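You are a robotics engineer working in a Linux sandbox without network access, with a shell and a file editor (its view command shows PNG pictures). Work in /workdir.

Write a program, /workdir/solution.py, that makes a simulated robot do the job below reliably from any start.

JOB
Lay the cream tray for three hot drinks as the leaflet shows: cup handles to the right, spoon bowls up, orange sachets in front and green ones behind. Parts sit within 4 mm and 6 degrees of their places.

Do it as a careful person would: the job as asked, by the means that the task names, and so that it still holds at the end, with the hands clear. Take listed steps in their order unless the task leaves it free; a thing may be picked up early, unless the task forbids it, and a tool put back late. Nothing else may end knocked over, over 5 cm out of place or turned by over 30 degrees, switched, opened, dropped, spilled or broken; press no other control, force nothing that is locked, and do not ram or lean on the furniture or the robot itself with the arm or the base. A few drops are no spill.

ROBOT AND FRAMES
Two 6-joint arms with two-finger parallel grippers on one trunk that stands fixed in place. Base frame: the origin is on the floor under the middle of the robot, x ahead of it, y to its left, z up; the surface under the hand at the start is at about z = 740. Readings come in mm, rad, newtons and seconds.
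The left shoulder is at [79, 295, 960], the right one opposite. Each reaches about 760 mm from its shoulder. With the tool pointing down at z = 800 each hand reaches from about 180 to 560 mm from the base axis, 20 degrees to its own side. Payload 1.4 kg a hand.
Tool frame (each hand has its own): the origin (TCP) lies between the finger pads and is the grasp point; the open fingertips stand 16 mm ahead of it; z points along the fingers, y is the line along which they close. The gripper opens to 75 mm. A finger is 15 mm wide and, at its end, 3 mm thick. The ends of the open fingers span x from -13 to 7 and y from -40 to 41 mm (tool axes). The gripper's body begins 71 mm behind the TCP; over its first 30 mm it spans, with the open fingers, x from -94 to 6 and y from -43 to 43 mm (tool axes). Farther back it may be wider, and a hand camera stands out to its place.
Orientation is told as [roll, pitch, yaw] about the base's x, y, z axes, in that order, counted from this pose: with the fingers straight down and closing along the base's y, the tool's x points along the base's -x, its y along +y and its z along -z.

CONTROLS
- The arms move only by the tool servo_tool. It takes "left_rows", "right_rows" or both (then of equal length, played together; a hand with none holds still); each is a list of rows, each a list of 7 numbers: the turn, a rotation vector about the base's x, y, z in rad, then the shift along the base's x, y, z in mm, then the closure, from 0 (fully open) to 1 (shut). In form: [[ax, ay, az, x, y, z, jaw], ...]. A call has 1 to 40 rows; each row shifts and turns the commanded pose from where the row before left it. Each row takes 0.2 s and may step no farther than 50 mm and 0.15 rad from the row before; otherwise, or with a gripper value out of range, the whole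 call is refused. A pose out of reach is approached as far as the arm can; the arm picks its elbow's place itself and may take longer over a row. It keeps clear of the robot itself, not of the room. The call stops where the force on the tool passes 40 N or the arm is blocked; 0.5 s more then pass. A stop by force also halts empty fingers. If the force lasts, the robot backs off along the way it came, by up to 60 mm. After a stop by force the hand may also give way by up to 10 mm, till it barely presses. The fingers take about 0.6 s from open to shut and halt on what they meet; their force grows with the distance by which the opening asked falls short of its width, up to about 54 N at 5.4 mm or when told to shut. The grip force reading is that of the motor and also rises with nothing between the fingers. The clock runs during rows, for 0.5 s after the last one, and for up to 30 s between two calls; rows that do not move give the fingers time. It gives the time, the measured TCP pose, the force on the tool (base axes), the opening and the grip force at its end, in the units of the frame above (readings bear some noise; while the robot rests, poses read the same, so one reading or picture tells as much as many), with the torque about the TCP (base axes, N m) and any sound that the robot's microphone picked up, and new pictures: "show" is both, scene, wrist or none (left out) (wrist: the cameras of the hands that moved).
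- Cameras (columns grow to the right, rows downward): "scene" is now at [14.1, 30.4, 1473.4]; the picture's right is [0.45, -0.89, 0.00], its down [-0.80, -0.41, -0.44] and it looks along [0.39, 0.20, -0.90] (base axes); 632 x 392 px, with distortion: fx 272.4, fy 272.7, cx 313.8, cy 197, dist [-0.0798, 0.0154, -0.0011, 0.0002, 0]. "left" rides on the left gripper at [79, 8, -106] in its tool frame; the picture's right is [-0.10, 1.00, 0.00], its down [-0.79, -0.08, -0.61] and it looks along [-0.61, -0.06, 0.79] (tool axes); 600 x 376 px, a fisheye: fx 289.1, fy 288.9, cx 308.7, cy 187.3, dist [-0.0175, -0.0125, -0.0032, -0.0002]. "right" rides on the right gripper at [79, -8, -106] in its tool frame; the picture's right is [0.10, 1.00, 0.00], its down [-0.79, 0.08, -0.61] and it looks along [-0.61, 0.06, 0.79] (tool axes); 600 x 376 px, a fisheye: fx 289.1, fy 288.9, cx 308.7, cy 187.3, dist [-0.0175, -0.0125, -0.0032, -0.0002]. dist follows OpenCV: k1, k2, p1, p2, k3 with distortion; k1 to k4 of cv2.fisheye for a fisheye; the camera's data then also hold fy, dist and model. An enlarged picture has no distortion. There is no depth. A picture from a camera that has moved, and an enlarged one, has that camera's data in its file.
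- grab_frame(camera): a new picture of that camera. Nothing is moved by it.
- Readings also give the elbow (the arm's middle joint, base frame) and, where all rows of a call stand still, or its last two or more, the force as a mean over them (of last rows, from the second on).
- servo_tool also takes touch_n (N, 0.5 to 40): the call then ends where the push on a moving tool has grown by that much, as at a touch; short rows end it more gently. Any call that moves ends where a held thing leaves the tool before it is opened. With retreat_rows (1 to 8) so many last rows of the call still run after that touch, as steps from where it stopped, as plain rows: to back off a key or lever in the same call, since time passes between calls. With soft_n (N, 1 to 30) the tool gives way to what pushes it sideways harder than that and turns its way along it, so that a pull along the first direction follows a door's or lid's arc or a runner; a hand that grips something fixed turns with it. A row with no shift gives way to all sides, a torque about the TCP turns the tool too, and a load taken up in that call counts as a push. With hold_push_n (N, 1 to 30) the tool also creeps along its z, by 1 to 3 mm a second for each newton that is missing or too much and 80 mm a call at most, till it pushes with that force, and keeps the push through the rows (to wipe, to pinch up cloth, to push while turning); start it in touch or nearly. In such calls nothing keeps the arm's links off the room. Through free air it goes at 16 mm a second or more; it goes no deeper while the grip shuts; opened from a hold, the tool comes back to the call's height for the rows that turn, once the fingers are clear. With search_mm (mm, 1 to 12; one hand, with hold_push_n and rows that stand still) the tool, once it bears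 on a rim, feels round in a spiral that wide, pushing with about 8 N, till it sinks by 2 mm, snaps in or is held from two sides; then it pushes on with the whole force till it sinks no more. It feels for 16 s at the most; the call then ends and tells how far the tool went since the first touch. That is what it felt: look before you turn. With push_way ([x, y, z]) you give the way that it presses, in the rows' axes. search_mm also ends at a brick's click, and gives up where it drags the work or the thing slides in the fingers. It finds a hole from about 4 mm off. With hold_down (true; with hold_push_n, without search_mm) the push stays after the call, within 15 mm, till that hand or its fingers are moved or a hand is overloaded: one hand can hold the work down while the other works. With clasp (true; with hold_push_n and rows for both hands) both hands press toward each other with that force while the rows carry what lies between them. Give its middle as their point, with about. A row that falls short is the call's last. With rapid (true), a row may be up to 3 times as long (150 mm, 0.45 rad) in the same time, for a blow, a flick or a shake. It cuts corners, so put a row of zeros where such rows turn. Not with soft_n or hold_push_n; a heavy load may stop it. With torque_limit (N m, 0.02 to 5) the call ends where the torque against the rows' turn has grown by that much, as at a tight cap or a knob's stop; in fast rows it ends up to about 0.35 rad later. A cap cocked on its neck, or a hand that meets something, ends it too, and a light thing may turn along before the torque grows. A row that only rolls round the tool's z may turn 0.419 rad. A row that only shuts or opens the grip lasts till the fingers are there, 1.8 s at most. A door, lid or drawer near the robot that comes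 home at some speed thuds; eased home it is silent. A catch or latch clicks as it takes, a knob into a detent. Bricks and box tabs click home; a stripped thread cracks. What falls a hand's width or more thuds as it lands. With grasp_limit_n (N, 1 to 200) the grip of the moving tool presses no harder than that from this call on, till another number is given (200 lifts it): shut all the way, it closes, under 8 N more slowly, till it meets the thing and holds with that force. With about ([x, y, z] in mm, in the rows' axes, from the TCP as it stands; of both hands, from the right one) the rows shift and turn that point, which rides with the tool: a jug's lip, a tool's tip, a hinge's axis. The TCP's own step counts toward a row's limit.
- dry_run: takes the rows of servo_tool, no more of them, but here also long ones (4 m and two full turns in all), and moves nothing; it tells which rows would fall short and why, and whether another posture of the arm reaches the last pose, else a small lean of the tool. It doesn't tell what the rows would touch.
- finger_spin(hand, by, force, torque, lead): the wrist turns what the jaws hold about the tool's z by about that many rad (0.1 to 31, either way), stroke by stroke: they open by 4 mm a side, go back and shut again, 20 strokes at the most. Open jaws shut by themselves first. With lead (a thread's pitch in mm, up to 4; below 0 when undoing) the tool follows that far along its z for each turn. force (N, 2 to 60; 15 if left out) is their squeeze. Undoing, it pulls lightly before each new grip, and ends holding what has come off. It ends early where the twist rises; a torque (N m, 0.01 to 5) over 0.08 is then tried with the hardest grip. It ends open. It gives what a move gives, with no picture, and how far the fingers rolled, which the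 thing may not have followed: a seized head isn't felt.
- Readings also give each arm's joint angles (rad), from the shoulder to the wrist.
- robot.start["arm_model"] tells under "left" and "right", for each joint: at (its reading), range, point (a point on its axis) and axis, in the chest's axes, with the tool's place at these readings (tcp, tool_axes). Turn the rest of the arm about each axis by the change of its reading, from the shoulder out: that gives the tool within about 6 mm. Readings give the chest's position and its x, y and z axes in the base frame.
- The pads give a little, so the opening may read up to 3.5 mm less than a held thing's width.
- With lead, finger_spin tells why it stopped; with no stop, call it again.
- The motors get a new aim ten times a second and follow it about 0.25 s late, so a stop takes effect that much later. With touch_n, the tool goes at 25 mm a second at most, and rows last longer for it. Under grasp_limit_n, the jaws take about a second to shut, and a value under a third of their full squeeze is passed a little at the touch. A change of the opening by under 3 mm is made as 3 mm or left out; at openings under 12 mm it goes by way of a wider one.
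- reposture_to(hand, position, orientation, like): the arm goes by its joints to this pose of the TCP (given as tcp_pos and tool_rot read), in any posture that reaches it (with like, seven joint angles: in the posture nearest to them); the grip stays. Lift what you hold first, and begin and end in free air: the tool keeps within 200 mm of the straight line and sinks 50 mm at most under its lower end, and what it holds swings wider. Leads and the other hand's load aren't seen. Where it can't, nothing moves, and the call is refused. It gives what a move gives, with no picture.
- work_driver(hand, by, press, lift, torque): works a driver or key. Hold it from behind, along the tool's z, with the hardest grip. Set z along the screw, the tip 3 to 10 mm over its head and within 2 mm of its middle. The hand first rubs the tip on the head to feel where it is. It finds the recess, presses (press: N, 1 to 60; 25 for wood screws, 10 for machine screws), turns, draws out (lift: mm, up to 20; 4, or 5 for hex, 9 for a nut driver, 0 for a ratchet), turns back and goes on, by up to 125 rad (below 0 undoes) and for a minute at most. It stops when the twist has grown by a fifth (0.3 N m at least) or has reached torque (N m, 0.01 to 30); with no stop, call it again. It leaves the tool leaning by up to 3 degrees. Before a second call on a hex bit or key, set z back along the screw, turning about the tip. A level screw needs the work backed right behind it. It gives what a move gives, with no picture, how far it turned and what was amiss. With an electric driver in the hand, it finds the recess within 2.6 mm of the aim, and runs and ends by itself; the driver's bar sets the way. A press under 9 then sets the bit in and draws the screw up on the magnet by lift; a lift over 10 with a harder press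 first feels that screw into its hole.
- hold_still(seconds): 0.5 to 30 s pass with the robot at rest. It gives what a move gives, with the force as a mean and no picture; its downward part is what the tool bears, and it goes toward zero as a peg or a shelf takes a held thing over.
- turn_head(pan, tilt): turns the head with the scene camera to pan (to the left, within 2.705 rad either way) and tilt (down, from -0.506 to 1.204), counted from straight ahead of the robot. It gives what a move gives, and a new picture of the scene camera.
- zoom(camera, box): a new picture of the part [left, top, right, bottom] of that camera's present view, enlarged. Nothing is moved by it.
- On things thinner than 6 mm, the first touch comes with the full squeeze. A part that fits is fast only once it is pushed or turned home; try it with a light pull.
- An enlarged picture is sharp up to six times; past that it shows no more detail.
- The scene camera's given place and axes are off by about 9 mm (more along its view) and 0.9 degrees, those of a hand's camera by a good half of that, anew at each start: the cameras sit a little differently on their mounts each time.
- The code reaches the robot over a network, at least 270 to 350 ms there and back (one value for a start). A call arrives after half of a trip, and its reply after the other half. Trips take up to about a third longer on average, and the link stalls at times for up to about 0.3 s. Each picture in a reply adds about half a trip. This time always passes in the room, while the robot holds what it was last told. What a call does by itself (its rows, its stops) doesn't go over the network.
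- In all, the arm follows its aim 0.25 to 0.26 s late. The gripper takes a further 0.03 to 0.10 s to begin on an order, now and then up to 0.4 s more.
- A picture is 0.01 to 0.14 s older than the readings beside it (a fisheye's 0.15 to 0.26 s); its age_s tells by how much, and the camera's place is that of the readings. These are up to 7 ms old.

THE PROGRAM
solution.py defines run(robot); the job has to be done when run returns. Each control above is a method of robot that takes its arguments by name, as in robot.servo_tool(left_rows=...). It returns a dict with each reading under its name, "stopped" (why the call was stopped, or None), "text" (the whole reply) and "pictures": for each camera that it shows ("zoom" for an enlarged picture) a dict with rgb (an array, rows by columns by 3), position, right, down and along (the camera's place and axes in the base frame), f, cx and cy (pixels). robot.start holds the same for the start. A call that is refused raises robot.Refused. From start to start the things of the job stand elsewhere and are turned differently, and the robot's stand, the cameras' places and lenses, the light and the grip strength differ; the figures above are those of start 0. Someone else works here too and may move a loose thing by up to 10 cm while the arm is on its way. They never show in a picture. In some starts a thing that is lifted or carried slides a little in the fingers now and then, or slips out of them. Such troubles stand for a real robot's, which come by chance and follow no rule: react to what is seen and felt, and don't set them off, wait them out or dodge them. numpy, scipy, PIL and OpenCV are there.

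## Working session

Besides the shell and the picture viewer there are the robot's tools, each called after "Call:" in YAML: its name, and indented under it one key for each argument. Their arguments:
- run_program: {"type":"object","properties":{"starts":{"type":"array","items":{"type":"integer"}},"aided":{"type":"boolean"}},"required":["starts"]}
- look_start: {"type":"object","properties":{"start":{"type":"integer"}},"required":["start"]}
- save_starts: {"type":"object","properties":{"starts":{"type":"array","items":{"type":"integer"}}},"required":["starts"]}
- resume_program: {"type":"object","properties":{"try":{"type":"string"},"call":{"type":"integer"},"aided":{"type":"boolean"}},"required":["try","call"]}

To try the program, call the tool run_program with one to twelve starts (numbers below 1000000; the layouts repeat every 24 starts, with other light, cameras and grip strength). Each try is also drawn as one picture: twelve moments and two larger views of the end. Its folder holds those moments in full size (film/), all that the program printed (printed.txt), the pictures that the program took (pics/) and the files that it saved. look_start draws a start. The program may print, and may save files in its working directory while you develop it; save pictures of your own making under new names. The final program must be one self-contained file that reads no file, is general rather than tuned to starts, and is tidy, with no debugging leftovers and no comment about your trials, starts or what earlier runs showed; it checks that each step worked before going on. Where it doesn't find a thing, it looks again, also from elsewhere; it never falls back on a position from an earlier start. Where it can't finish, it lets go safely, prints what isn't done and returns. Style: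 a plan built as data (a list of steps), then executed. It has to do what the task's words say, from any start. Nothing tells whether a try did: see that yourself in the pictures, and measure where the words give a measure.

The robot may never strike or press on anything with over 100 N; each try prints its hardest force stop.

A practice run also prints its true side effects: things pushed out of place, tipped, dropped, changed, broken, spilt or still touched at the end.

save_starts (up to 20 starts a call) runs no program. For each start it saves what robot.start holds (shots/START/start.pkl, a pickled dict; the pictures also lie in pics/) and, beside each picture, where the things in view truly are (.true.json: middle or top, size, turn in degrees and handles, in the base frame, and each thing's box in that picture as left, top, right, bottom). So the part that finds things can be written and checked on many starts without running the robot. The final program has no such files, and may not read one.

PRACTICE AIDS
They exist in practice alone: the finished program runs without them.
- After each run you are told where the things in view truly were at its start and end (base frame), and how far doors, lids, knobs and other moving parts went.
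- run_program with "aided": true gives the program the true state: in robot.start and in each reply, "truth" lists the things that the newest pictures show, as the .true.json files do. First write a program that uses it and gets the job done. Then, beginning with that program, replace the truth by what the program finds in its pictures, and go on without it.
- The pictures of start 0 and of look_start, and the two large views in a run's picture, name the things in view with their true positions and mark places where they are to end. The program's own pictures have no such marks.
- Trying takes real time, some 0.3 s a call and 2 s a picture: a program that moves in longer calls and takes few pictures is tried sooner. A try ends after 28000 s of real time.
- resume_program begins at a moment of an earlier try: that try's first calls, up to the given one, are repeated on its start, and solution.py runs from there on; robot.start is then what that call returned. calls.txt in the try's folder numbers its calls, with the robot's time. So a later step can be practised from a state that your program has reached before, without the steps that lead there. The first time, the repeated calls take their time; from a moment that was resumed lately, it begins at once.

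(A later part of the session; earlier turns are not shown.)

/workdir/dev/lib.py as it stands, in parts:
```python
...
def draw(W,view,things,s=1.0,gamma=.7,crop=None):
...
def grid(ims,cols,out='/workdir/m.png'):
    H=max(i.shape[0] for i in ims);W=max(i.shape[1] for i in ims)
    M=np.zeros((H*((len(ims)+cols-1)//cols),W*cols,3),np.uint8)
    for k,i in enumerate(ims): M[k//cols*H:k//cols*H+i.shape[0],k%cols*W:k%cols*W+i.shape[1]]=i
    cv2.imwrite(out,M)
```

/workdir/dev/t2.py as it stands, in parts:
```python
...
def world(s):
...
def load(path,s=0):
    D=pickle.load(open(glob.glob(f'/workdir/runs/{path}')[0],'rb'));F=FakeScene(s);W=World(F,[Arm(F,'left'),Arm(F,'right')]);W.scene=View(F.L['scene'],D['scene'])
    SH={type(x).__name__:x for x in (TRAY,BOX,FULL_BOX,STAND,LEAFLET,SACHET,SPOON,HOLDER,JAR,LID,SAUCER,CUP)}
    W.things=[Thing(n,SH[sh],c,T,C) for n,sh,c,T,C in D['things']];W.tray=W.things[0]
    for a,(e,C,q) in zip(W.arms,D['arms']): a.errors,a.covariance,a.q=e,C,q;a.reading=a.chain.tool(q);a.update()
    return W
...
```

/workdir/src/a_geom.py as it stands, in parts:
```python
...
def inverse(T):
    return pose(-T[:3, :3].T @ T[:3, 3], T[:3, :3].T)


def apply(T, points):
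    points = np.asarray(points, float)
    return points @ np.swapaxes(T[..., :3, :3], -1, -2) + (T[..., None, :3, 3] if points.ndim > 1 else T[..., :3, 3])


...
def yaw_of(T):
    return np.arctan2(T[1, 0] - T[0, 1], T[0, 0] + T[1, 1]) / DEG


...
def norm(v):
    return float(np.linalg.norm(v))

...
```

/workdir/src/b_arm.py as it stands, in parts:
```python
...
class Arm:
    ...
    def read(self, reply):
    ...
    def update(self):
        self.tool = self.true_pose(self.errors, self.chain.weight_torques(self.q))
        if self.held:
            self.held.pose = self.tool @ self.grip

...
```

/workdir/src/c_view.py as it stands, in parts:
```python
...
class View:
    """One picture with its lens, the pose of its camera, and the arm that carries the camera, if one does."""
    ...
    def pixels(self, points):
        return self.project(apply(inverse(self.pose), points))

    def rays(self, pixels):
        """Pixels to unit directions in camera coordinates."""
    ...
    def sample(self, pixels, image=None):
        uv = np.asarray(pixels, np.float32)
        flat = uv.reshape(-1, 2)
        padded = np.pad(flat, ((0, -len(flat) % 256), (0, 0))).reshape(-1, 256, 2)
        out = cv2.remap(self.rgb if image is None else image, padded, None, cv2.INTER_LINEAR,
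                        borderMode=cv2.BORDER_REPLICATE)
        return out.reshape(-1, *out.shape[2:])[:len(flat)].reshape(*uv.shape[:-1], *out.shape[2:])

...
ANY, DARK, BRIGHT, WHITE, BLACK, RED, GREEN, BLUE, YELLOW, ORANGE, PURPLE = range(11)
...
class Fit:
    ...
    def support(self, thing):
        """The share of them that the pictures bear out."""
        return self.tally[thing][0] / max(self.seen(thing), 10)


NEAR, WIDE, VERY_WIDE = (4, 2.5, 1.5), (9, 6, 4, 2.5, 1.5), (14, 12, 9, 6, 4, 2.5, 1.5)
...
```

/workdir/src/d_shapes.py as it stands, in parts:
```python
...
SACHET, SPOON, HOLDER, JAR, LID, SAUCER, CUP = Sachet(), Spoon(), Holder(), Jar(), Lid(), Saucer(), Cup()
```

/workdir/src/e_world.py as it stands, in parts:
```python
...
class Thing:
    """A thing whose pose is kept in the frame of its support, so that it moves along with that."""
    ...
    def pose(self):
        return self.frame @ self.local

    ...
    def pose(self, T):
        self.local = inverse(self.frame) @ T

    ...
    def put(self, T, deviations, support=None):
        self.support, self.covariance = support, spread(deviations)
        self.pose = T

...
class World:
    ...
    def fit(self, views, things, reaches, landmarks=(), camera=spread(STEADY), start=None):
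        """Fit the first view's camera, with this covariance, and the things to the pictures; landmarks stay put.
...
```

```bash
cd /workdir; cat src/g_skills.py src/h_run.py dev/tail.py dev/r_a.py dev/smoke.py dev/t2.py dev/t4.py dev/lib.py dev/mm.py dev/x_tube.py
```

```text
# ------------------------------------------------------------------ taking and leaving things

VIEWPOINTS = (((0, 0), 0, 0), ((0, 0), 10, -60), ((0, -40), 0, 60), ((0, 60), 25, 30), ((20, -60), 25, -20), ((0, 0), 35, 60))


class Hands:
    """The skills. Each checks its own outcome and raises Trouble if that is not as planned."""

    def __init__(self, world):
        self.world, self.planner = world, Planner(world)

    def travel(self, arm, q, margin=ROOMY):
        arm.swing(self.planner.way(arm, q, margin))

    def park(self, arm):
        if norm(arm.q - PARKED[arm.name]) > 0.2:
            self.travel(arm, PARKED[arm.name])

    def calibrate(self, arm):
        """Look at the tray from several postures, to learn where the hand truly is."""
        looks = 0
        for (x, y), lean, roll in VIEWPOINTS:
            point = apply(self.world.tray.pose, (x, y + 45 * (arm.side - 1), 0))
            heading = np.arctan2(point[1] - 300 * arm.side, point[0] - 60) / DEG
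            tool = turn(Z, heading) @ turn(Y, -lean) @ turn(Z, roll) @ DOWN
            camera = tool @ arm.mount
            sight = camera[:3, :3] @ [0, -np.sin(15 * DEG), np.cos(15 * DEG)]
            tools = np.array([pose(point - distance * sight - camera[:3, 3] + up * Z) @ tool
                              for distance in (300, 340, 380) for up in (0, 40)])
            clear = self.planner.room([]).clearance(moved_spheres(tools, padded_hand(arm, arm.width) + [0, 0, 0, 25]))
            tools = tools[np.isfinite(strain(arm.angles(tools))) & (clear >= ROOMY)]
            if len(tools):
                self.travel(arm, arm.angles(tools[0]), ROOMY + 25 * (looks < 2))
                view = self.world.hand_view(arm)
                self.world.look_at_fingers(view)
                if not self.world.look(arm, view=view):
                    self.world.balance(view)
                    looks += 1
        self.park(arm)
        if looks < 2:
            raise Trouble(f"the {arm.name} hand does not see the tray")

    def watch(self, arm, things=(), near=None, both=False):
        """Look with the hand's camera, or with the head's too; what stands near a point helps to place the hand."""
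        world = self.world
        near = things[0].middle if near is None else near
        others = [t for t in world.things if t not in (*things, arm.held, world.tray) and t.shape is not LEAFLET]
        helpers = sorted((t for t in others if norm(t.middle - near) < 170), key=lambda t: norm(t.middle - near))[:5]
        missed = world.look(arm, things, helpers, [world.zoom(near, 165)] if both else [])
        if missed:
            raise Trouble(f"the {missed[0].name} is not where it should be")

    def approach(self, arm, thing, grasp, early=False):
        """Bring the open fingers round the thing, looking on the way."""
        shape = thing.shape

        def target(distance):
            return backed_off(shape, thing.pose @ grasp, distance, early)
        things = [thing, *([thing.support] if thing.support not in (None, self.world.tray) else [])]
        arm.open_to(shape.gap)
        self.travel(arm, arm.angles(target(shape.depth + HOVER)))
        self.watch(arm, things)
        arm.step(target(shape.depth + 14))
        self.watch(arm, things)
        note("  approach", arm.miss(target(shape.depth + 14)))
        arm.creep(target, shape.depth + 14, shape.depth + 3, 6)
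        arm.settle(target(shape.depth + 3), within=1.5)
        arm.creep(target, shape.depth + 3, 0, 7)
        self.watch(arm, things)
        arm.settle(target(0), within=0.9)
        note("  at", arm.miss(target(0)), arm.force)

    def take(self, arm, thing, grasp):
        """Shut the fingers; they turn and centre the thing between them."""
        arm.squeeze(thing.shape.squeeze)
        note("  width", arm.width)
        if not max(thing.shape.width - 4.5, 0.4) < arm.width < thing.shape.width + 4:
            raise Trouble(f"the {arm.name} hand did not get the {thing.name}")
        slip = difference(inverse(arm.tool) @ thing.pose @ grasp, np.eye(4)) * SLIDING
        thing.put(thing.pose, thing.shape.play)
        arm.held = thing
        arm.grip = arm.first_grip = nudged(np.eye(4), slip) @ inverse(grasp)
        arm.update()

    def pick(self, arm, thing, grasp):
        early = self.planner.taking(arm, thing, grasp[None]).argmin()
        self.approach(arm, thing, grasp, early)
        self.take(arm, thing, grasp)
        start, foot = arm.tool, thing.pose[:3, 3]
        clear = min(thing.shape.lift, 40)
        for low, high, stride in ((0, clear, 10), (clear, thing.shape.lift, 26))[:1 + (clear < thing.shape.lift)]:
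            arm.creep(lambda height: lifted(thing.shape, start, foot, height, early), low, high, stride, arm.grip[:3, 3])
        self.watch(arm, near=thing.middle)

    def put(self, arm, place):
        thing = arm.held
        costs = self.planner.leaving(arm, thing, place, inverse(arm.grip)[None])[..., 0]
        note("  put cost", costs.min(), costs.min(1))
        if not np.isfinite(costs.min()):
            raise Trouble(f"the {thing.name} cannot be put down with this grip")
        early, chosen = np.unravel_index(costs.argmin(), costs.shape)

        def target(height):
            seat = place.poses()[chosen]
            return lifted(thing.shape, seat @ inverse(arm.grip), seat[:3, 3], height, early)

        def miss(height):
            return arm.miss(target(height), arm.grip[:3, 3])

        def watch(height, both):
            self.watch(arm, near=thing.middle, both=both)
            note("  lower", height, miss(height), arm.force)
        self.travel(arm, arm.angles(target(place.lift)))
        watch(place.lift, True)
        high, low = place.rim + 16, place.rim + 7
        for _ in range(3):
            arm.step(target(high + 4))
            arm.step(target(high))
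            arm.creep(target, high, low, 5, arm.grip[:3, 3])
            watch(low, True)
            if norm(miss(low)[3:]) > 2.0:
                arm.step(target(low))
            arm.creep(target, low, place.rim + 2.5, 3, arm.grip[:3, 3])
            arm.settle(target(place.rim + 2.5), arm.grip[:3, 3])
            note("  at rim", miss(place.rim + 2.5))
            marks = [*np.linspace(place.rim + 2.5, 2.5, int(place.rim / 6) + 2), -2.0]
            for upper, lower in zip(marks, marks[1:]):
                arm.creep(target, upper, lower, 6, arm.grip[:3, 3], (0.4, 0.4, 0))
                if miss(lower)[2] < -6:
                    break
            watch(0, False)
            if -miss(0)[2] < max(2.2, place.rim / 2):
                break
            arm.creep(target, -miss(0)[2], high, 12, arm.grip[:3, 3])
        else:
            raise Trouble(f"the {thing.name} does not go down into its place")
        self.release(arm, early)
        place.receive(thing)
        self.watch(arm, [thing], both=True)
        note("  placed", place.error(thing))
        place.seat(thing)

    def release(self, arm, early=False):
        thing, start = arm.held, raised(arm.tool, arm.held.shape.rise)
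        arm.open_to(thing.shape.gap, thing.shape.rise)
        arm.held = None
        arm.creep(lambda distance: backed_off(thing.shape, start, distance, early), 0, thing.shape.depth + HOVER, 9)


# ------------------------------------------------------------------ the job

@dataclass(eq=False)
class Step:
    """Bring a thing of this name to a pose in the frame of its support."""
    name: str
    support: str
    pose: np.ndarray
    rim: float
    lift: float = 35.0
    period: float = 0.0


def make_plan():
    def on_tray(xy):
        return shift(*xy, TRAY.FLOOR)
    slots, drinks = slot_places(*TRAY.RACK), ("blue", "green", "red")
    rows = ("orange", "orange", "purple", "purple", "green", "green")
    return [*(Step(rows[i] + " sachet", "tray", on_tray(slots[i]), 33.4, 92, 360) for i in (5, 3, 1, 4, 2, 0)),
            Step("holder", "tray", on_tray(TRAY.HOLDER_RING), 6.2, period=120),
            *(Step("spoon", "holder", tube @ shift(z=HOLDER.FLOOR), 54, 82, 180) for tube in HOLDER.TUBES),
            *(Step(colour + " jar", "tray", on_tray(ring), 6.1) for colour, ring in TRAY.JAR_RINGS.items()),
            *(Step(colour + " lid", colour + " jar", shift(z=JAR.HEIGHT - LID.SEAT), LID.SEAT) for colour in TRAY.JAR_RINGS),
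            *(Step(colour + " saucer", "tray", on_tray(TRAY.SAUCER_RINGS[colour]), 2.1) for colour in drinks),
            *(Step(colour + " cup", colour + " saucer", upright(0, 0, SAUCER.WELL, -90), 2.7, 40, 360) for colour in drinks[::-1])]


INVENTORY = [("box", FULL_BOX, WHITE), ("stand", STAND, ANY),
             *((f"{colour} {kind}", shape, COLOURS[colour]) for kind, shape in (("cup", CUP), ("saucer", SAUCER))
               for colour in ("red", "green", "blue")),
             ("holder", HOLDER, BLACK),
             *((f"{colour} {kind}", shape, COLOURS[colour]) for kind, shape in (("jar", JAR), ("lid", LID))
               for colour in ("yellow", "white"))]


class Job:
    def __init__(self, robot):
        self.arms = [Arm(robot, "left"), Arm(robot, "right")]
        self.world = World(robot, self.arms)
        self.hands, self.done = Hands(self.world), {}

    def named(self, name):
        return [thing for thing in self.world.things if thing.name == name]

    def survey(self):
        world = self.world
        for arm in self.arms:
            arm.swing([PARKED[arm.name]])
        world.find_tray()
        views = world.overview()
        for name, shape, colour in INVENTORY:
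            thing = Thing(name, shape, colour)
            if not world.search(thing, views):
                raise Trouble(f"the {name} is not in view")
            if shape is FULL_BOX:
                world.find_sachets(thing)
            if shape is STAND:
                world.find_spoons(thing)
        behind = world.tray.pose[:2, 3] + [[120, -100], [300, 100]]
        world.search(Thing("leaflet", LEAFLET), [world.zoom(apply(world.tray.pose, [250, 0, 110]), 400)], behind)
        for arm in self.arms:
            self.hands.calibrate(arm)

    def place(self, step):
        support = self.named(step.support)[0]
        squared = turn(Z, 0 if support.shape.period else yaw_of(self.world.tray.pose) - yaw_of(support.pose))
        return Place(support, squared @ step.pose, step.rim, step.lift, step.period)

    def stations(self, thing):
        """Free places at which a thing can be put down on its way, to be taken anew."""
        world, tray = self.world, self.world.tray
        if thing.shape is SACHET:
            places = [Place(support, shift(x, y, floor), 33.6, 92, 360) for support, centre, floor in
                      ((tray, TRAY.RACK, TRAY.FLOOR), (self.named("box")[0], (0, 0), BOX.FLOOR)) for x, y in slot_places(*centre)]
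        elif thing.shape is CUP:
            places = [Place(saucer, shift(z=SAUCER.WELL), 2.7, 35, 45) for saucer in world.things if saucer.shape is SAUCER]
        else:
            places = [Place(tray, shift(*ring, TRAY.FLOOR), 2.1) for ring in TRAY.SAUCER_RINGS.values()]
        return [place for place in places if all(norm(other.pose[:3, 3] - place.poses()[0][:3, 3]) > 15
                                                 for other in world.things if other.shape.tips and other is not place.support)]

    def next_move(self, step, place):
        things = [thing for thing in self.named(step.name) if thing not in self.done.values()]
        move = min(self.hands.planner.route(thing, place, self.stations(thing)) for thing in things)
        if not np.isfinite(move.cost):
            raise Trouble(f"there is no way to bring the {step.name} to its place")
        note("route", move.thing.name, round(move.cost, 1), move.arm.name, move.goal is place)
        return move

    def carry_out(self, step):
        hands, place = self.hands, self.place(step)
        for attempt in range(4):
            move = self.next_move(step, place)
            hands.pick(move.arm, move.thing, move.grasp)
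            hands.put(move.arm, move.goal)
            hands.park(move.arm)
            if move.goal is place:
                self.done[step] = move.thing
                return


import pickle, time, traceback
np.set_printoptions(precision=1, suppress=True, linewidth=200, floatmode="fixed")
REC = []
def note(*words):
    if words[0] == "look":
        _, arm, fit, things, n = words
        f = lambda v: " ".join("%.1f" % x for x in v)
        print(f"L{len(REC)+1:03d}{'!'*(n-1)} cam[{f(fit.x[:6])}]", *[f"{t.name[0]}{t.name.split()[-1][:3]} {fit.support(t):.2f}/{fit.seen(t):.0f} [{f(d)}]" for t, d in zip(things, fit.x[6:].reshape(-1, 6))],
              *[f"tray {fit.support(t):.2f}/{fit.seen(t):.0f}" for t in fit.tally if t.name == "tray"])
    elif words[0] not in ("sighting", "purple", "green", "orange"):
        print(*[round(w, 2) if isinstance(w, float) else w for w in words])
def record(world, view, extra, loose, poses):
    old = [t.local for t in loose]
    for t, T in sorted(zip(loose, poses), key=lambda e: e[0].level): t.pose = T
    ims = []
    for v in [view, *extra]:
        im = np.ascontiguousarray((255 * (v.rgb[..., ::-1] / 255) ** .75).astype(np.uint8))
        im = cv2.resize(im, None, fx=1.5, fy=1.5, interpolation=cv2.INTER_CUBIC)
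        for t in loose:
            e = world.outline(v, t)
            if len(e) == 0: continue
            uv, n = edge_pixels(v, e.moved(t.pose)); gap, st = find_edges(v, uv, n, e.kind, 1.5)
            for u, g, k in zip(uv, gap, st):
                cv2.circle(im, tuple(np.round(((u + .5) * 1.5 - .5) * 16).astype(int)), 16, (255, 0, 255) if abs(g) < 1 and k > .02 else (0, 255, 255), -1, cv2.LINE_AA, 4)
        ims.append(im)
    for t, T in zip(loose, old): t.local = T
    REC.append(0)
    for k, im in enumerate(ims): cv2.imwrite(f"look{len(REC):03d}{'abcd'[k]}.jpg", im, [cv2.IMWRITE_JPEG_QUALITY, 88])
def dump(job, name):
    W = job.world
    pickle.dump(dict(things=[(t.name, type(t.shape).__name__, t.colour, t.pose, t.covariance) for t in W.things], scene=W.scene.pose, whites={(k.name if k else None): v for k, v in W.whites.items()},
                     arms=[(a.errors, a.covariance, a.q) for a in W.arms]), open(name + ".pkl", "wb"))

def run(robot):
    import io, contextlib, sys
    log = open("log.txt", "w", buffering=1); out = []
    with contextlib.redirect_stdout(log):
        job = Job(robot); job.survey(); dump(job, "survey")
        for step in make_plan():
            if not any(w in step.name for w in ONLY): continue
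            print("=====", step.name, round(time.process_time()))
            try:
                job.carry_out(step)
                out.append("%s %.1f/%.1f" % (step.name[0] + step.name.split()[-1][:3], *job.place(step).error(job.done[step])))
            except Exception as e:
                traceback.print_exc(file=sys.stdout); out.append(f"{step.name}: {e!r}"); break
        dump(job, "end")
    print("; ".join(out))
exec(open('/workdir/dev/t4.py').read().split("if __name__==")[0].replace("split(\"if __name__\")","split('if __na'+'me__')"))
import traceback
class Refused(Exception): pass
def kin(J):
    F=J.world.robot;F.Refused=Refused;F.cmd={a.name:a.reading.copy() for a in J.arms};F.state=dict(F.start);F.hold=5;F.calls=0;F.rows=0;F.worst=[]
    def servo_tool(left_rows=None,right_rows=None,**k):
        F.calls+=1
        for a,rows in zip(J.arms,(left_rows,right_rows)):
            if not rows: continue
            assert len(rows)<=40;F.rows+=len(rows)
            for r in rows:
                assert norm(r[3:6])<=50 and norm(r[:3])<=.15 and 0<=r[6]<=1,r
                F.cmd[a.name]=nudged(F.cmd[a.name],[*r[3:6],*np.array(r[:3])/DEG])
                q=a.chain.joints(F.cmd[a.name])
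                if norm(difference(a.chain.tool(q),F.cmd[a.name]))>.5 or (q<LIMITS[:,0]-.07).any() or (q>LIMITS[:,1]+.07).any(): print('OUT OF REACH',a.name,q)
            T=F.cmd[a.name];n=a.name;F.state[n+'_tcp_pos']=T[:3,3];F.state[n+'_tool_rot']=Rotation.from_matrix((T@DOWN)[:3,:3]).as_euler('xyz')
            F.state[n+'_joint angles']=np.insert(q,2,0);F.state[n+'_grip_width']=(F.hold if 'grasp_limit_n' in k else F.state[n+'_grip_width']) if r[6]==1 else 75*(1-r[6])
        return dict(F.state,stopped=None)
    F.servo_tool=servo_tool;J.world.look=lambda *a,**k:[];J.world.zoom=lambda *a:None;take=J.hands.take
    def take2(arm,thing,*a): F.hold=thing.shape.width;return take(arm,thing,*a)
    J.hands.take=take2;J.review=lambda *a,**k:None
    for a in J.arms: a.swing([PARKED[a.name]])
if __name__=='__main__':
  for s in map(int,sys.argv[1:]):
    J=job(s);kin(J);t0=time.time();out=[]
    if os.environ.get('V'): note=lambda *a:print(*a)
    for step in make_plan():
        try:
            if any(w in step.name for w in os.environ.get('W','').split(',')): J.carry_out(step);continue
        except Trouble as e: out.append(f'{step.name}: {e} @{traceback.extract_tb(e.__traceback__)[-3].lineno}')
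        for a in J.arms: a.held=None;a.swing([PARKED[a.name]])
        t=[t for t in J.named(step.name) if t not in J.done.values()][0];pl=J.place(step);t.put(pl.poses()[0],STEADY,pl.support);J.done[step]=t
    print(s,round(time.time()-t0),'s',J.world.robot.calls,'calls',J.world.robot.rows,'rows',*out,flush=True)
exec(open('/workdir/dev/lib.py').read())
def world(s):
    F=FakeScene(s);W=World(F,[Arm(F,'left'),Arm(F,'right')]);things,cam=pickle.load(open(f'/workdir/dev/cache/w{s}.pkl','rb'))
    W.scene=View(F.L['scene'],cam);SH={type(x).__name__:x for x in (TRAY,BOX,FULL_BOX,STAND,LEAFLET,SACHET,SPOON,HOLDER,JAR,LID,SAUCER,CUP)}
    for n,sh,c,T in things: t=Thing(n,SH[sh],c);t.put(T,(.8,.8,.5,.5,.5,1));W.things.append(t)
    W.tray=W.things[0];W.balance(W.scene);tr=F.truth[0];W.TT=W.tray.pose@inverse(upright(*tr['centre'][:2],749,tr['yaw']+90))
    if os.environ.get('TRUE'):
        M=inverse(W.TT)
        for t in W.things: t.pose=M@t.pose
    for t in W.things:
        if t.shape.flat: t.put(t.pose,(.8,.8,.2,.5,.5,1),get(W,'box' if t.shape is SACHET else 'stand'))
    return W
def load(path,s=0):
    D=pickle.load(open(glob.glob(f'/workdir/runs/{path}')[0],'rb'));F=FakeScene(s);W=World(F,[Arm(F,'left'),Arm(F,'right')]);W.scene=View(F.L['scene'],D['scene'])
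    SH={type(x).__name__:x for x in (TRAY,BOX,FULL_BOX,STAND,LEAFLET,SACHET,SPOON,HOLDER,JAR,LID,SAUCER,CUP)}
    W.things=[Thing(n,SH[sh],c,T,C) for n,sh,c,T,C in D['things']];W.tray=W.things[0]
    for a,(e,C,q) in zip(W.arms,D['arms']): a.errors,a.covariance,a.q=e,C,q;a.reading=a.chain.tool(q);a.update()
    return W
def get(W,n): return [t for t in W.things if n in t.name][0]
def true_pose(W,n,sh):
    x=[x for x in W.robot.truth if n in x['name']][0];return W.TT@upright(*x['centre'],x['yaw']+(90 if sh is HOLDER else 0))@shift(*-sh.middle-(12*X if sh is CUP else 0))
if __name__=='__main__':
    ims=[]
    W=world(4);t=get(W,'box');v=W.close_up(t);ims.append(draw(W,v,[t],1.4,crop=(t.middle,250)));ims.append(draw(W,v,[x for x in W.things if 'sachet' in x.name],1.4,crop=(t.middle,250)))
    t=get(W,'stand');v=W.close_up(t);ims.append(draw(W,v,[t]+[x for x in W.things if 'spoon' in x.name],1.5,crop=(t.middle+[0,0,30],250)))
    W=world(11);t=get(W,'red saucer');t.pose=true_pose(W,'red saucer',SAUCER);v=W.close_up(t);ims.append(draw(W,v,[t],1.7,crop=(t.middle,250)))
    t=get(W,'holder');t.pose=true_pose(W,'holder',HOLDER);v=W.close_up(t);ims.append(draw(W,v,[t],2,crop=(t.middle,250)))
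    W=world(17);t=get(W,'holder');v=W.close_up(t);ims.append(draw(W,v,[t],2,crop=(t.middle,250)))
    grid(ims,3)
exec(open('/workdir/dev/t2.py').read().split("if __name__")[0])
def desc(thing,G):
    T=thing.pose@G;return f'l{np.degrees(np.arccos(-T[2,2])):.0f}'
def job(s):
    W=world(s);J=Job.__new__(Job);J.world,J.arms,J.hands,J.done=W,W.arms,Hands(W),{};return J
if __name__=='__main__':
  for s in map(int,sys.argv[1:]):
    J=job(s);P=J.hands.planner;out=[];t0=time.time();plan=make_plan()
    if os.environ.get('O'):
        by={i:st for i,st in zip((5,3,1,4,2,0),plan)};plan[:6]=[by[int(c)] for c in os.environ['O']]
    for step in plan:
        pl=J.place(step);o=step.name[0]+step.name.split()[-1][:3]+':'
        if not any(w in step.name for w in os.environ.get('W','').split(',')):
            t=[t for t in J.named(step.name) if t not in J.done.values()][0];t.pose=pl.poses()[0];J.done[step]=t;continue
        for k in range(3):
            try: m=J.next_move(step,pl)
            except Trouble:
                o+='FAIL';t=[t for t in J.named(step.name) if t not in J.done.values()][0];t.pose=pl.poses()[0];J.done[step]=t;break
            t=m.thing;o+=f'{m.arm.name[0]}{desc(t,m.grasp)}/{m.cost:.0f}'
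            if getattr(m,'taker',None): o+='H';t.pose=pl.poses()[0]
            else: cs=P.leaving(m.arm,t,m.goal,m.grasp[None]);o+='e'*int(cs.min((1,2)).argmin());cs=cs.min(0)[:,0];t.pose=m.goal.poses()[cs.argmin()]
            t.put(t.pose,STEADY,m.goal.support)
            if m.goal is pl: J.done[step]=t;break
            o+='>'
        out.append(o)
    print(s,round(time.time()-t0),' '.join(out),flush=True)
import pickle,glob,os,sys,time
os.environ.setdefault('OMP_NUM_THREADS','1');os.environ.setdefault('OPENBLAS_NUM_THREADS','1')
for f in sorted(glob.glob('/workdir/src/*.py')): exec(compile(open(f).read(),f,'exec'))
exec(open('/workdir/dev/fake.py').read())
np.set_printoptions(precision=2,suppress=True,linewidth=170)
def draw(W,view,things,s=1.0,gamma=.7,crop=None):
    im=cv2.resize((255*(view.rgb[...,::-1]/255)**gamma).astype(np.uint8),None,fx=s,fy=s,interpolation=cv2.INTER_CUBIC)
    for t in things:
        e=W.outline(view,t)
        if len(e)==0: continue
        uv,n=edge_pixels(view,e.moved(t.pose));gap,st=find_edges(view,uv,n,e.kind,1.5)
        for u,g,k in zip(uv,gap,st): cv2.circle(im,tuple(np.round(((u+.5)*s-.5)*16).astype(int)),16,(255,0,255) if abs(g)<1 and k>.02 else (0,255,255),-1,cv2.LINE_AA,4)
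    if crop is not None:
        c=(view.pixels(crop[0])*s).astype(int);r=crop[1];im=np.pad(im,((r,r),(r,r),(0,0)));c=np.clip(c,0,[im.shape[1]-2*r,im.shape[0]-2*r]);im=im[c[1]:c[1]+2*r,c[0]:c[0]+2*r]
    return im
def grid(ims,cols,out='/workdir/m.png'):
    H=max(i.shape[0] for i in ims);W=max(i.shape[1] for i in ims)
    M=np.zeros((H*((len(ims)+cols-1)//cols),W*cols,3),np.uint8)
    for k,i in enumerate(ims): M[k//cols*H:k//cols*H+i.shape[0],k%cols*W:k%cols*W+i.shape[1]]=i
    cv2.imwrite(out,M)
import sys,cv2,glob,numpy as np
# mm.py cols  run:name[:x0,y0,x1,y1[:scale]] ...
cols=int(sys.argv[1]);ims=[];run=box=None;s=1
for a in sys.argv[2:]:
    p=a.split(':')
    if p[0]: run=glob.glob(f'/workdir/runs/{p[0]}')[0]
    if len(p)>2: box=list(map(int,p[2].split(','))) if p[2] else None
    if len(p)>3: s=float(p[3])
    n=p[1];f=f'{run}/pics/{n}.png' if '_' in n else f'{run}/{n}' if '.' in n else f'{run}/look{n if n[-1] in "abcd" else n+"a"}.jpg'
    im=cv2.imread(f)
    if '_' in n: im=(255*(im/255.)**.75).astype(np.uint8)
    if box: im=im[box[1]:box[3],box[0]:box[2]]
    im=cv2.resize(im,None,fx=s,fy=s,interpolation=cv2.INTER_AREA if s<1 else cv2.INTER_CUBIC);cv2.putText(im,n,(4,16),0,.55,(0,255,0),1);ims.append(im)
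H=max(i.shape[0] for i in ims);W=max(i.shape[1] for i in ims)
M=np.zeros((H*((len(ims)+cols-1)//cols),W*cols,3),np.uint8)
for k,i in enumerate(ims): M[k//cols*H:k//cols*H+i.shape[0],k%cols*W:k%cols*W+i.shape[1]]=i
cv2.imwrite('/workdir/m.png',M)

def run(robot):
    global note
    note = lambda *a: None
    job = Job(robot); job.survey(); W, H = job.world, job.hands; L, R = job.arms; log = []
    h, stand = job.named("holder")[0], job.named("stand")[0]; spoons = job.named("spoon")
    def keep(name, v): log.append((name, dict(rgb=v.rgb.astype(np.uint8), pose=v.pose, focal=v.focal, centre=v.centre, fisheye=v.fisheye, dist=v.dist), h.pose, stand.pose))
    keep("head holder", W.zoom(h.middle, 80)); keep("head spoons", W.zoom(spoons[1].middle, 90))
    def view_from(arm, point, heading, lean, roll, things, d0):
        tool = turn(Z, heading) @ turn(Y, -lean) @ turn(Z, roll) @ DOWN
        camera = tool @ arm.mount; sight = camera[:3, :3] @ [0, -np.sin(25 * DEG), np.cos(25 * DEG)]
        tools = np.array([pose(point - d * sight - camera[:3, 3]) @ tool for d in np.arange(d0, 330, 10)])
        clear = H.planner.room([]).clearance(moved_spheres(tools, padded_hand(arm, arm.width)))
        tools = tools[np.isfinite(strain(arm.angles(tools))) & (clear >= ROOMY)]
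        if not len(tools): print("no view", heading, lean, roll); return
        H.travel(arm, arm.angles(tools[0])); print(W.look(arm, things))
        v = W.hand_view(arm); keep("hand", v); c = v.pixels(point)
        z = View(robot.zoom(camera=arm.name, box=[float(x) for x in (c[0] - 65, max(c[1] - 65, 0), c[0] + 65, max(c[1] - 65, 0) + 130)])["pictures"]["zoom"], v.pose); keep("handzoom", z)
    head = np.degrees(np.arctan2(h.pose[1, 3] - 300, h.pose[0, 3] - 60))
    for lean, roll in ((0, 0), (15, 0), (0, 60), (0, -60)): view_from(L, h.middle + 21 * Z, head, lean, roll, [h], 150)
    H.park(L)
    for heading, lean, roll in ((15, 50, 0), (15, 70, 0), (90, 50, 0), (50, 60, 0), (15, 20, 0)): view_from(R, spoons[0].middle + 25 * Z, heading, lean, roll, [stand], 150)
    pickle.dump(log, open("log.pkl", "wb"))
```

```bash
cd /workdir; ls runs/020_start2 runs/020_start2/pics; cat runs/020_start2/printed.txt | head -20; cat > /tmp/v.py <<'E'
import pickle,cv2,numpy as np
L=pickle.load(open('/workdir/runs/020_start2/log.pkl','rb'))
for n,v,h,s in L: print(n,v['rgb'].shape,v['focal'],v['pose'][:3,3].round())
ims=[(255*(v['rgb'][...,::-1]/255.)**.6).astype(np.uint8) for n,v,h,s in L]
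cv2.imwrite('/workdir/m.png',np.hstack(ims[:2]))
E
python3 /tmp/v.py
```

```text
runs/020_start2:
calls.txt
film
film.png
log.pkl
look001a.jpg
look002a.jpg
look003a.jpg
look004a.jpg
look005a.jpg
look006a.jpg
look007a.jpg
look008a.jpg
look009a.jpg
look010a.jpg
look011a.jpg
look012a.jpg
look013a.jpg
look014a.jpg
look015a.jpg
pics
printed.txt
solution.py

runs/020_start2/pics:
000_left.json
000_left.png
000_right.json
000_right.png
000_scene.json
000_scene.png
004_scene.json
004_scene.png
005_zoom.json
005_zoom.png
006_zoom.json
006_zoom.png
007_zoom.json
007_zoom.png
008_zoom.json
008_zoom.png
009_zoom.json
009_zoom.png
010_zoom.json
010_zoom.png
012_zoom.json
012_zoom.png
013_zoom.json
013_zoom.png
014_zoom.json
014_zoom.png
015_zoom.json
015_zoom.png
016_zoom.json
016_zoom.png
018_zoom.json
018_zoom.png
019_zoom.json
019_zoom.png
020_zoom.json
020_zoom.png
021_zoom.json
021_zoom.png
022_zoom.json
022_zoom.png
024_zoom.json
024_zoom.png
025_zoom.json
025_zoom.png
026_zoom.json
026_zoom.png
027_zoom.json
027_zoom.png
028_zoom.json
028_zoom.png
030_zoom.json
030_zoom.png
031_zoom.json
031_zoom.png
032_zoom.json
032_zoom.png
034_zoom.json
034_zoom.png
035_zoom.json
035_zoom.png
036_zoom.json
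036_zoom.png
039_left.json
039_left.png
041_left.json
041_left.png
045_left.json
045_left.png
047_left.json
047_left.png
050_left.json
050_left.png
053_left.json
053_left.png
058_right.json
058_right.png
061_right.json
061_right.png
063_right.json
063_right.png
066_right.json
066_right.png
070_zoom.json
070_zoom.png
071_zoom.json
071_zoom.png
074_right.json
074_right.png
075_right.json
075_right.png
076_zoom.json
076_zoom.png
078_right.json
078_right.png
079_right.json
079_right.png
081_zoom.json
081_zoom.png
083_right.json
083_right.png
085_right.json
085_right.png
086_zoom.json
086_zoom.png
088_right.json
088_right.png
089_right.json
089_right.png
091_zoom.json
091_zoom.png
093_right.json
093_right.png
094_right.json
094_right.png
095_zoom.json
095_zoom.png
no view 40.33980228827782 0 0
no view 40.33980228827782 15 0
no view 40.33980228827782 0 60
no view 40.33980228827782 0 -60
[]
[]
[]
[]
[]
head holder (389, 632, 3) [2429.8 2429.8] [  28.   22. 1476.]
head spoons (389, 632, 3) [1746.1 1746.1] [  28.   22. 1476.]
hand (376, 600, 3) [289.1 288.9] [ 298. -259.  905.]
handzoom (600, 600, 3) [1042.3 1042.3] [ 298. -259.  905.]
hand (376, 600, 3) [289.1 288.9] [ 283. -261.  855.]
handzoom (600, 600, 3) [1045.7 1045.7] [ 283. -261.  855.]
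hand (376, 600, 3) [289.1 288.9] [ 432. -378.  922.]
handzoom (600, 600, 3) [1023.9 1023.9] [ 432. -378.  922.]
hand (376, 600, 3) [289.1 288.9] [ 332. -339.  887.]
handzoom (600, 600, 3) [1023.9 1023.9] [ 332. -339.  887.]
hand (376, 600, 3) [289.1 288.9] [ 341. -246.  982.]
handzoom (600, 600, 3) [1023.9 1023.9] [ 341. -246.  982.]
```

View /workdir/m.png

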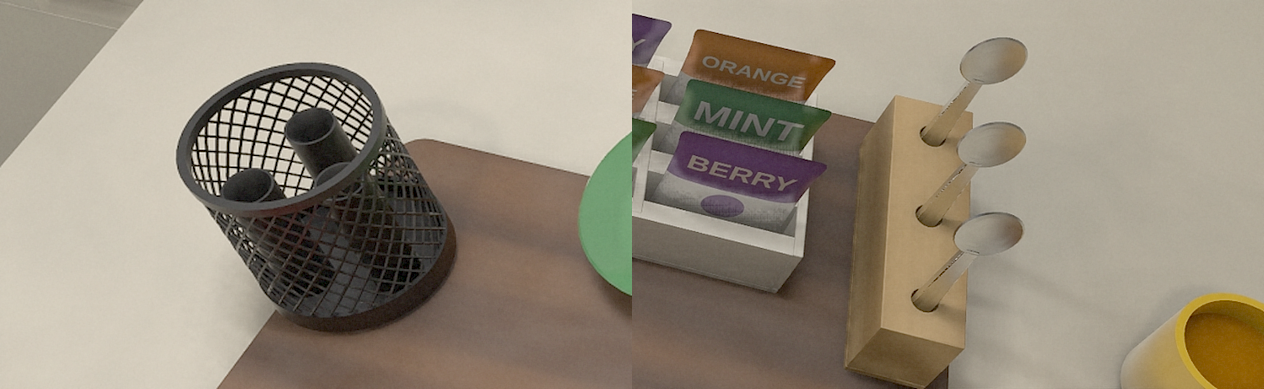

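```bash
cd /workdir; cat > dev/t8.py <<'E'
exec(open('/workdir/dev/t2.py').read().split("if __name__")[0])
L=pickle.load(open('/workdir/runs/020_start2/log.pkl','rb'))
def mk(d):
    v=View.__new__(View);v.__dict__.update(d);v.rgb=v.rgb.astype(np.float32);v.height,v.width=v.rgb.shape[:2];v.arm=None;v.gradients={};return v
W=world(2);W.arms=[]
E
cat > /tmp/v.py <<'E'
exec(open('/workdir/dev/t8.py').read())
n,d,h,s=L[0];v=mk(d);t=Thing('holder',HOLDER,BLACK);t.put(h,(3,3,.2,.1,.1,20));W.things=[t]
f=W.fit([v],[t],VERY_WIDE);print(t.pose[:3,3],yaw_of(t.pose),f.support(t))
a=draw(W,v,[t],3,.5,crop=(t.middle+[0,0,15],420))
b=draw(W,v,[],3,.5,crop=(t.middle+[0,0,15],420))
grid([a,b],2)
E
python3 /tmp/v.py
```

```text
[473.37 651.1  751.23] 19.126353417776464 0.7639751552795031
```

View /workdir/m.png

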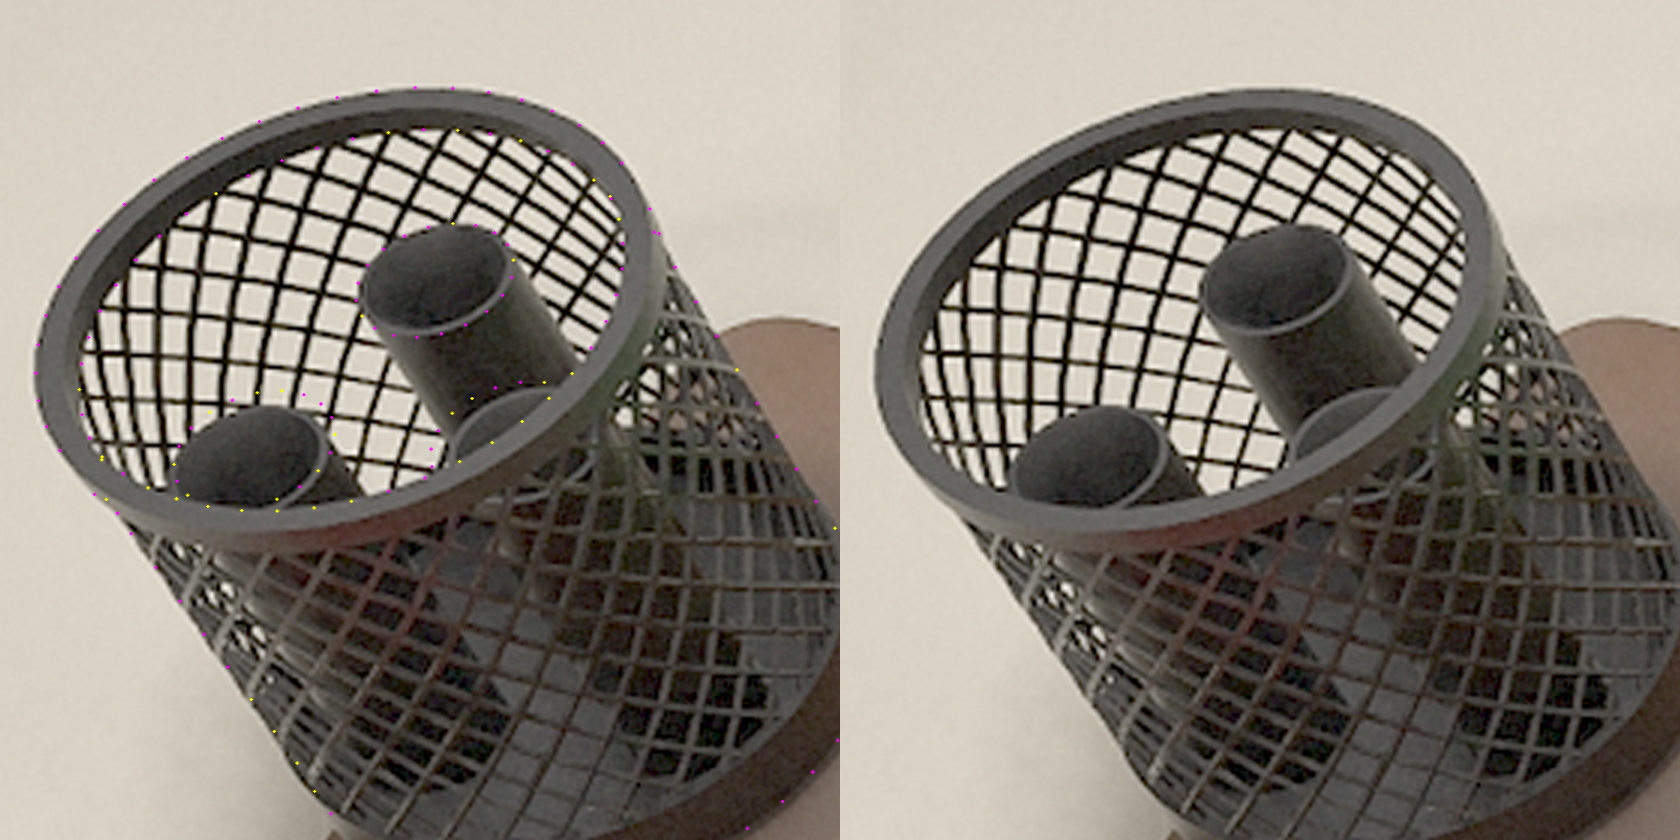

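```bash
cd /workdir; cat > /tmp/v.py <<'E'
exec(open('/workdir/dev/t8.py').read())
from scipy.optimize import least_squares
n,d,h,s=L[0];v=mk(d);t=Thing('holder',HOLDER,BLACK);t.put(h,(3,3,.2,.1,.1,20));W.things=[t]
f=W.fit([v],[t],VERY_WIDE)
c=(v.pixels(t.middle+[0,0,15])*3).astype(int)
def P(u): return (np.array(u)+c-420+.5)/3-.5
for z in (50,52,54,55,56,57,58):
    out=[]
    for u in ((437,280),(250,463),(520,446)):
        r=v.rays(P(u))@v.pose[:3,:3].T;p=v.pose[:3,3]+r*(t.pose[2,3]+z-v.pose[2,3])/r[2];out.append(apply(inverse(t.pose),p)[:2])
    out=np.array(out);m=out.mean(0);print(z,m,np.linalg.norm(out-m,axis=1),np.degrees(np.arctan2(*(out-m).T[::-1])))
# rectified view at z=54
g=np.stack(np.meshgrid(np.arange(-40,40,.1),np.arange(-40,40,.1)),-1)
im=v.sample(v.pixels(apply(t.pose,np.dstack([g,0*g[...,0]+54]).reshape(-1,3))).reshape(800,800,2))
im=np.ascontiguousarray((255*np.clip(im[...,::-1]/120,0,1)**.7).astype(np.uint8))
for k in range(0,800,50): im[k,::4]=(0,255,0);im[::4,k]=(0,255,0)
cv2.imwrite('/workdir/m.png',im)
E
python3 /tmp/v.py
```

```text
50 [5.41 4.09] [19.3  19.25 18.9 ] [   0.86  122.15 -118.62]
52 [3.54 2.74] [19.24 19.19 18.84] [   0.86  122.15 -118.62]
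54 [1.66 1.4 ] [19.18 19.13 18.78] [   0.86  122.15 -118.62]
55 [0.73 0.73] [19.15 19.11 18.76] [   0.86  122.15 -118.62]
56 [-0.21  0.06] [19.12 19.08 18.73] [   0.86  122.15 -118.62]
57 [-1.15 -0.61] [19.1  19.05 18.7 ] [   0.86  122.15 -118.62]
58 [-2.09 -1.28] [19.07 19.02 18.67] [   0.86  122.15 -118.62]
```

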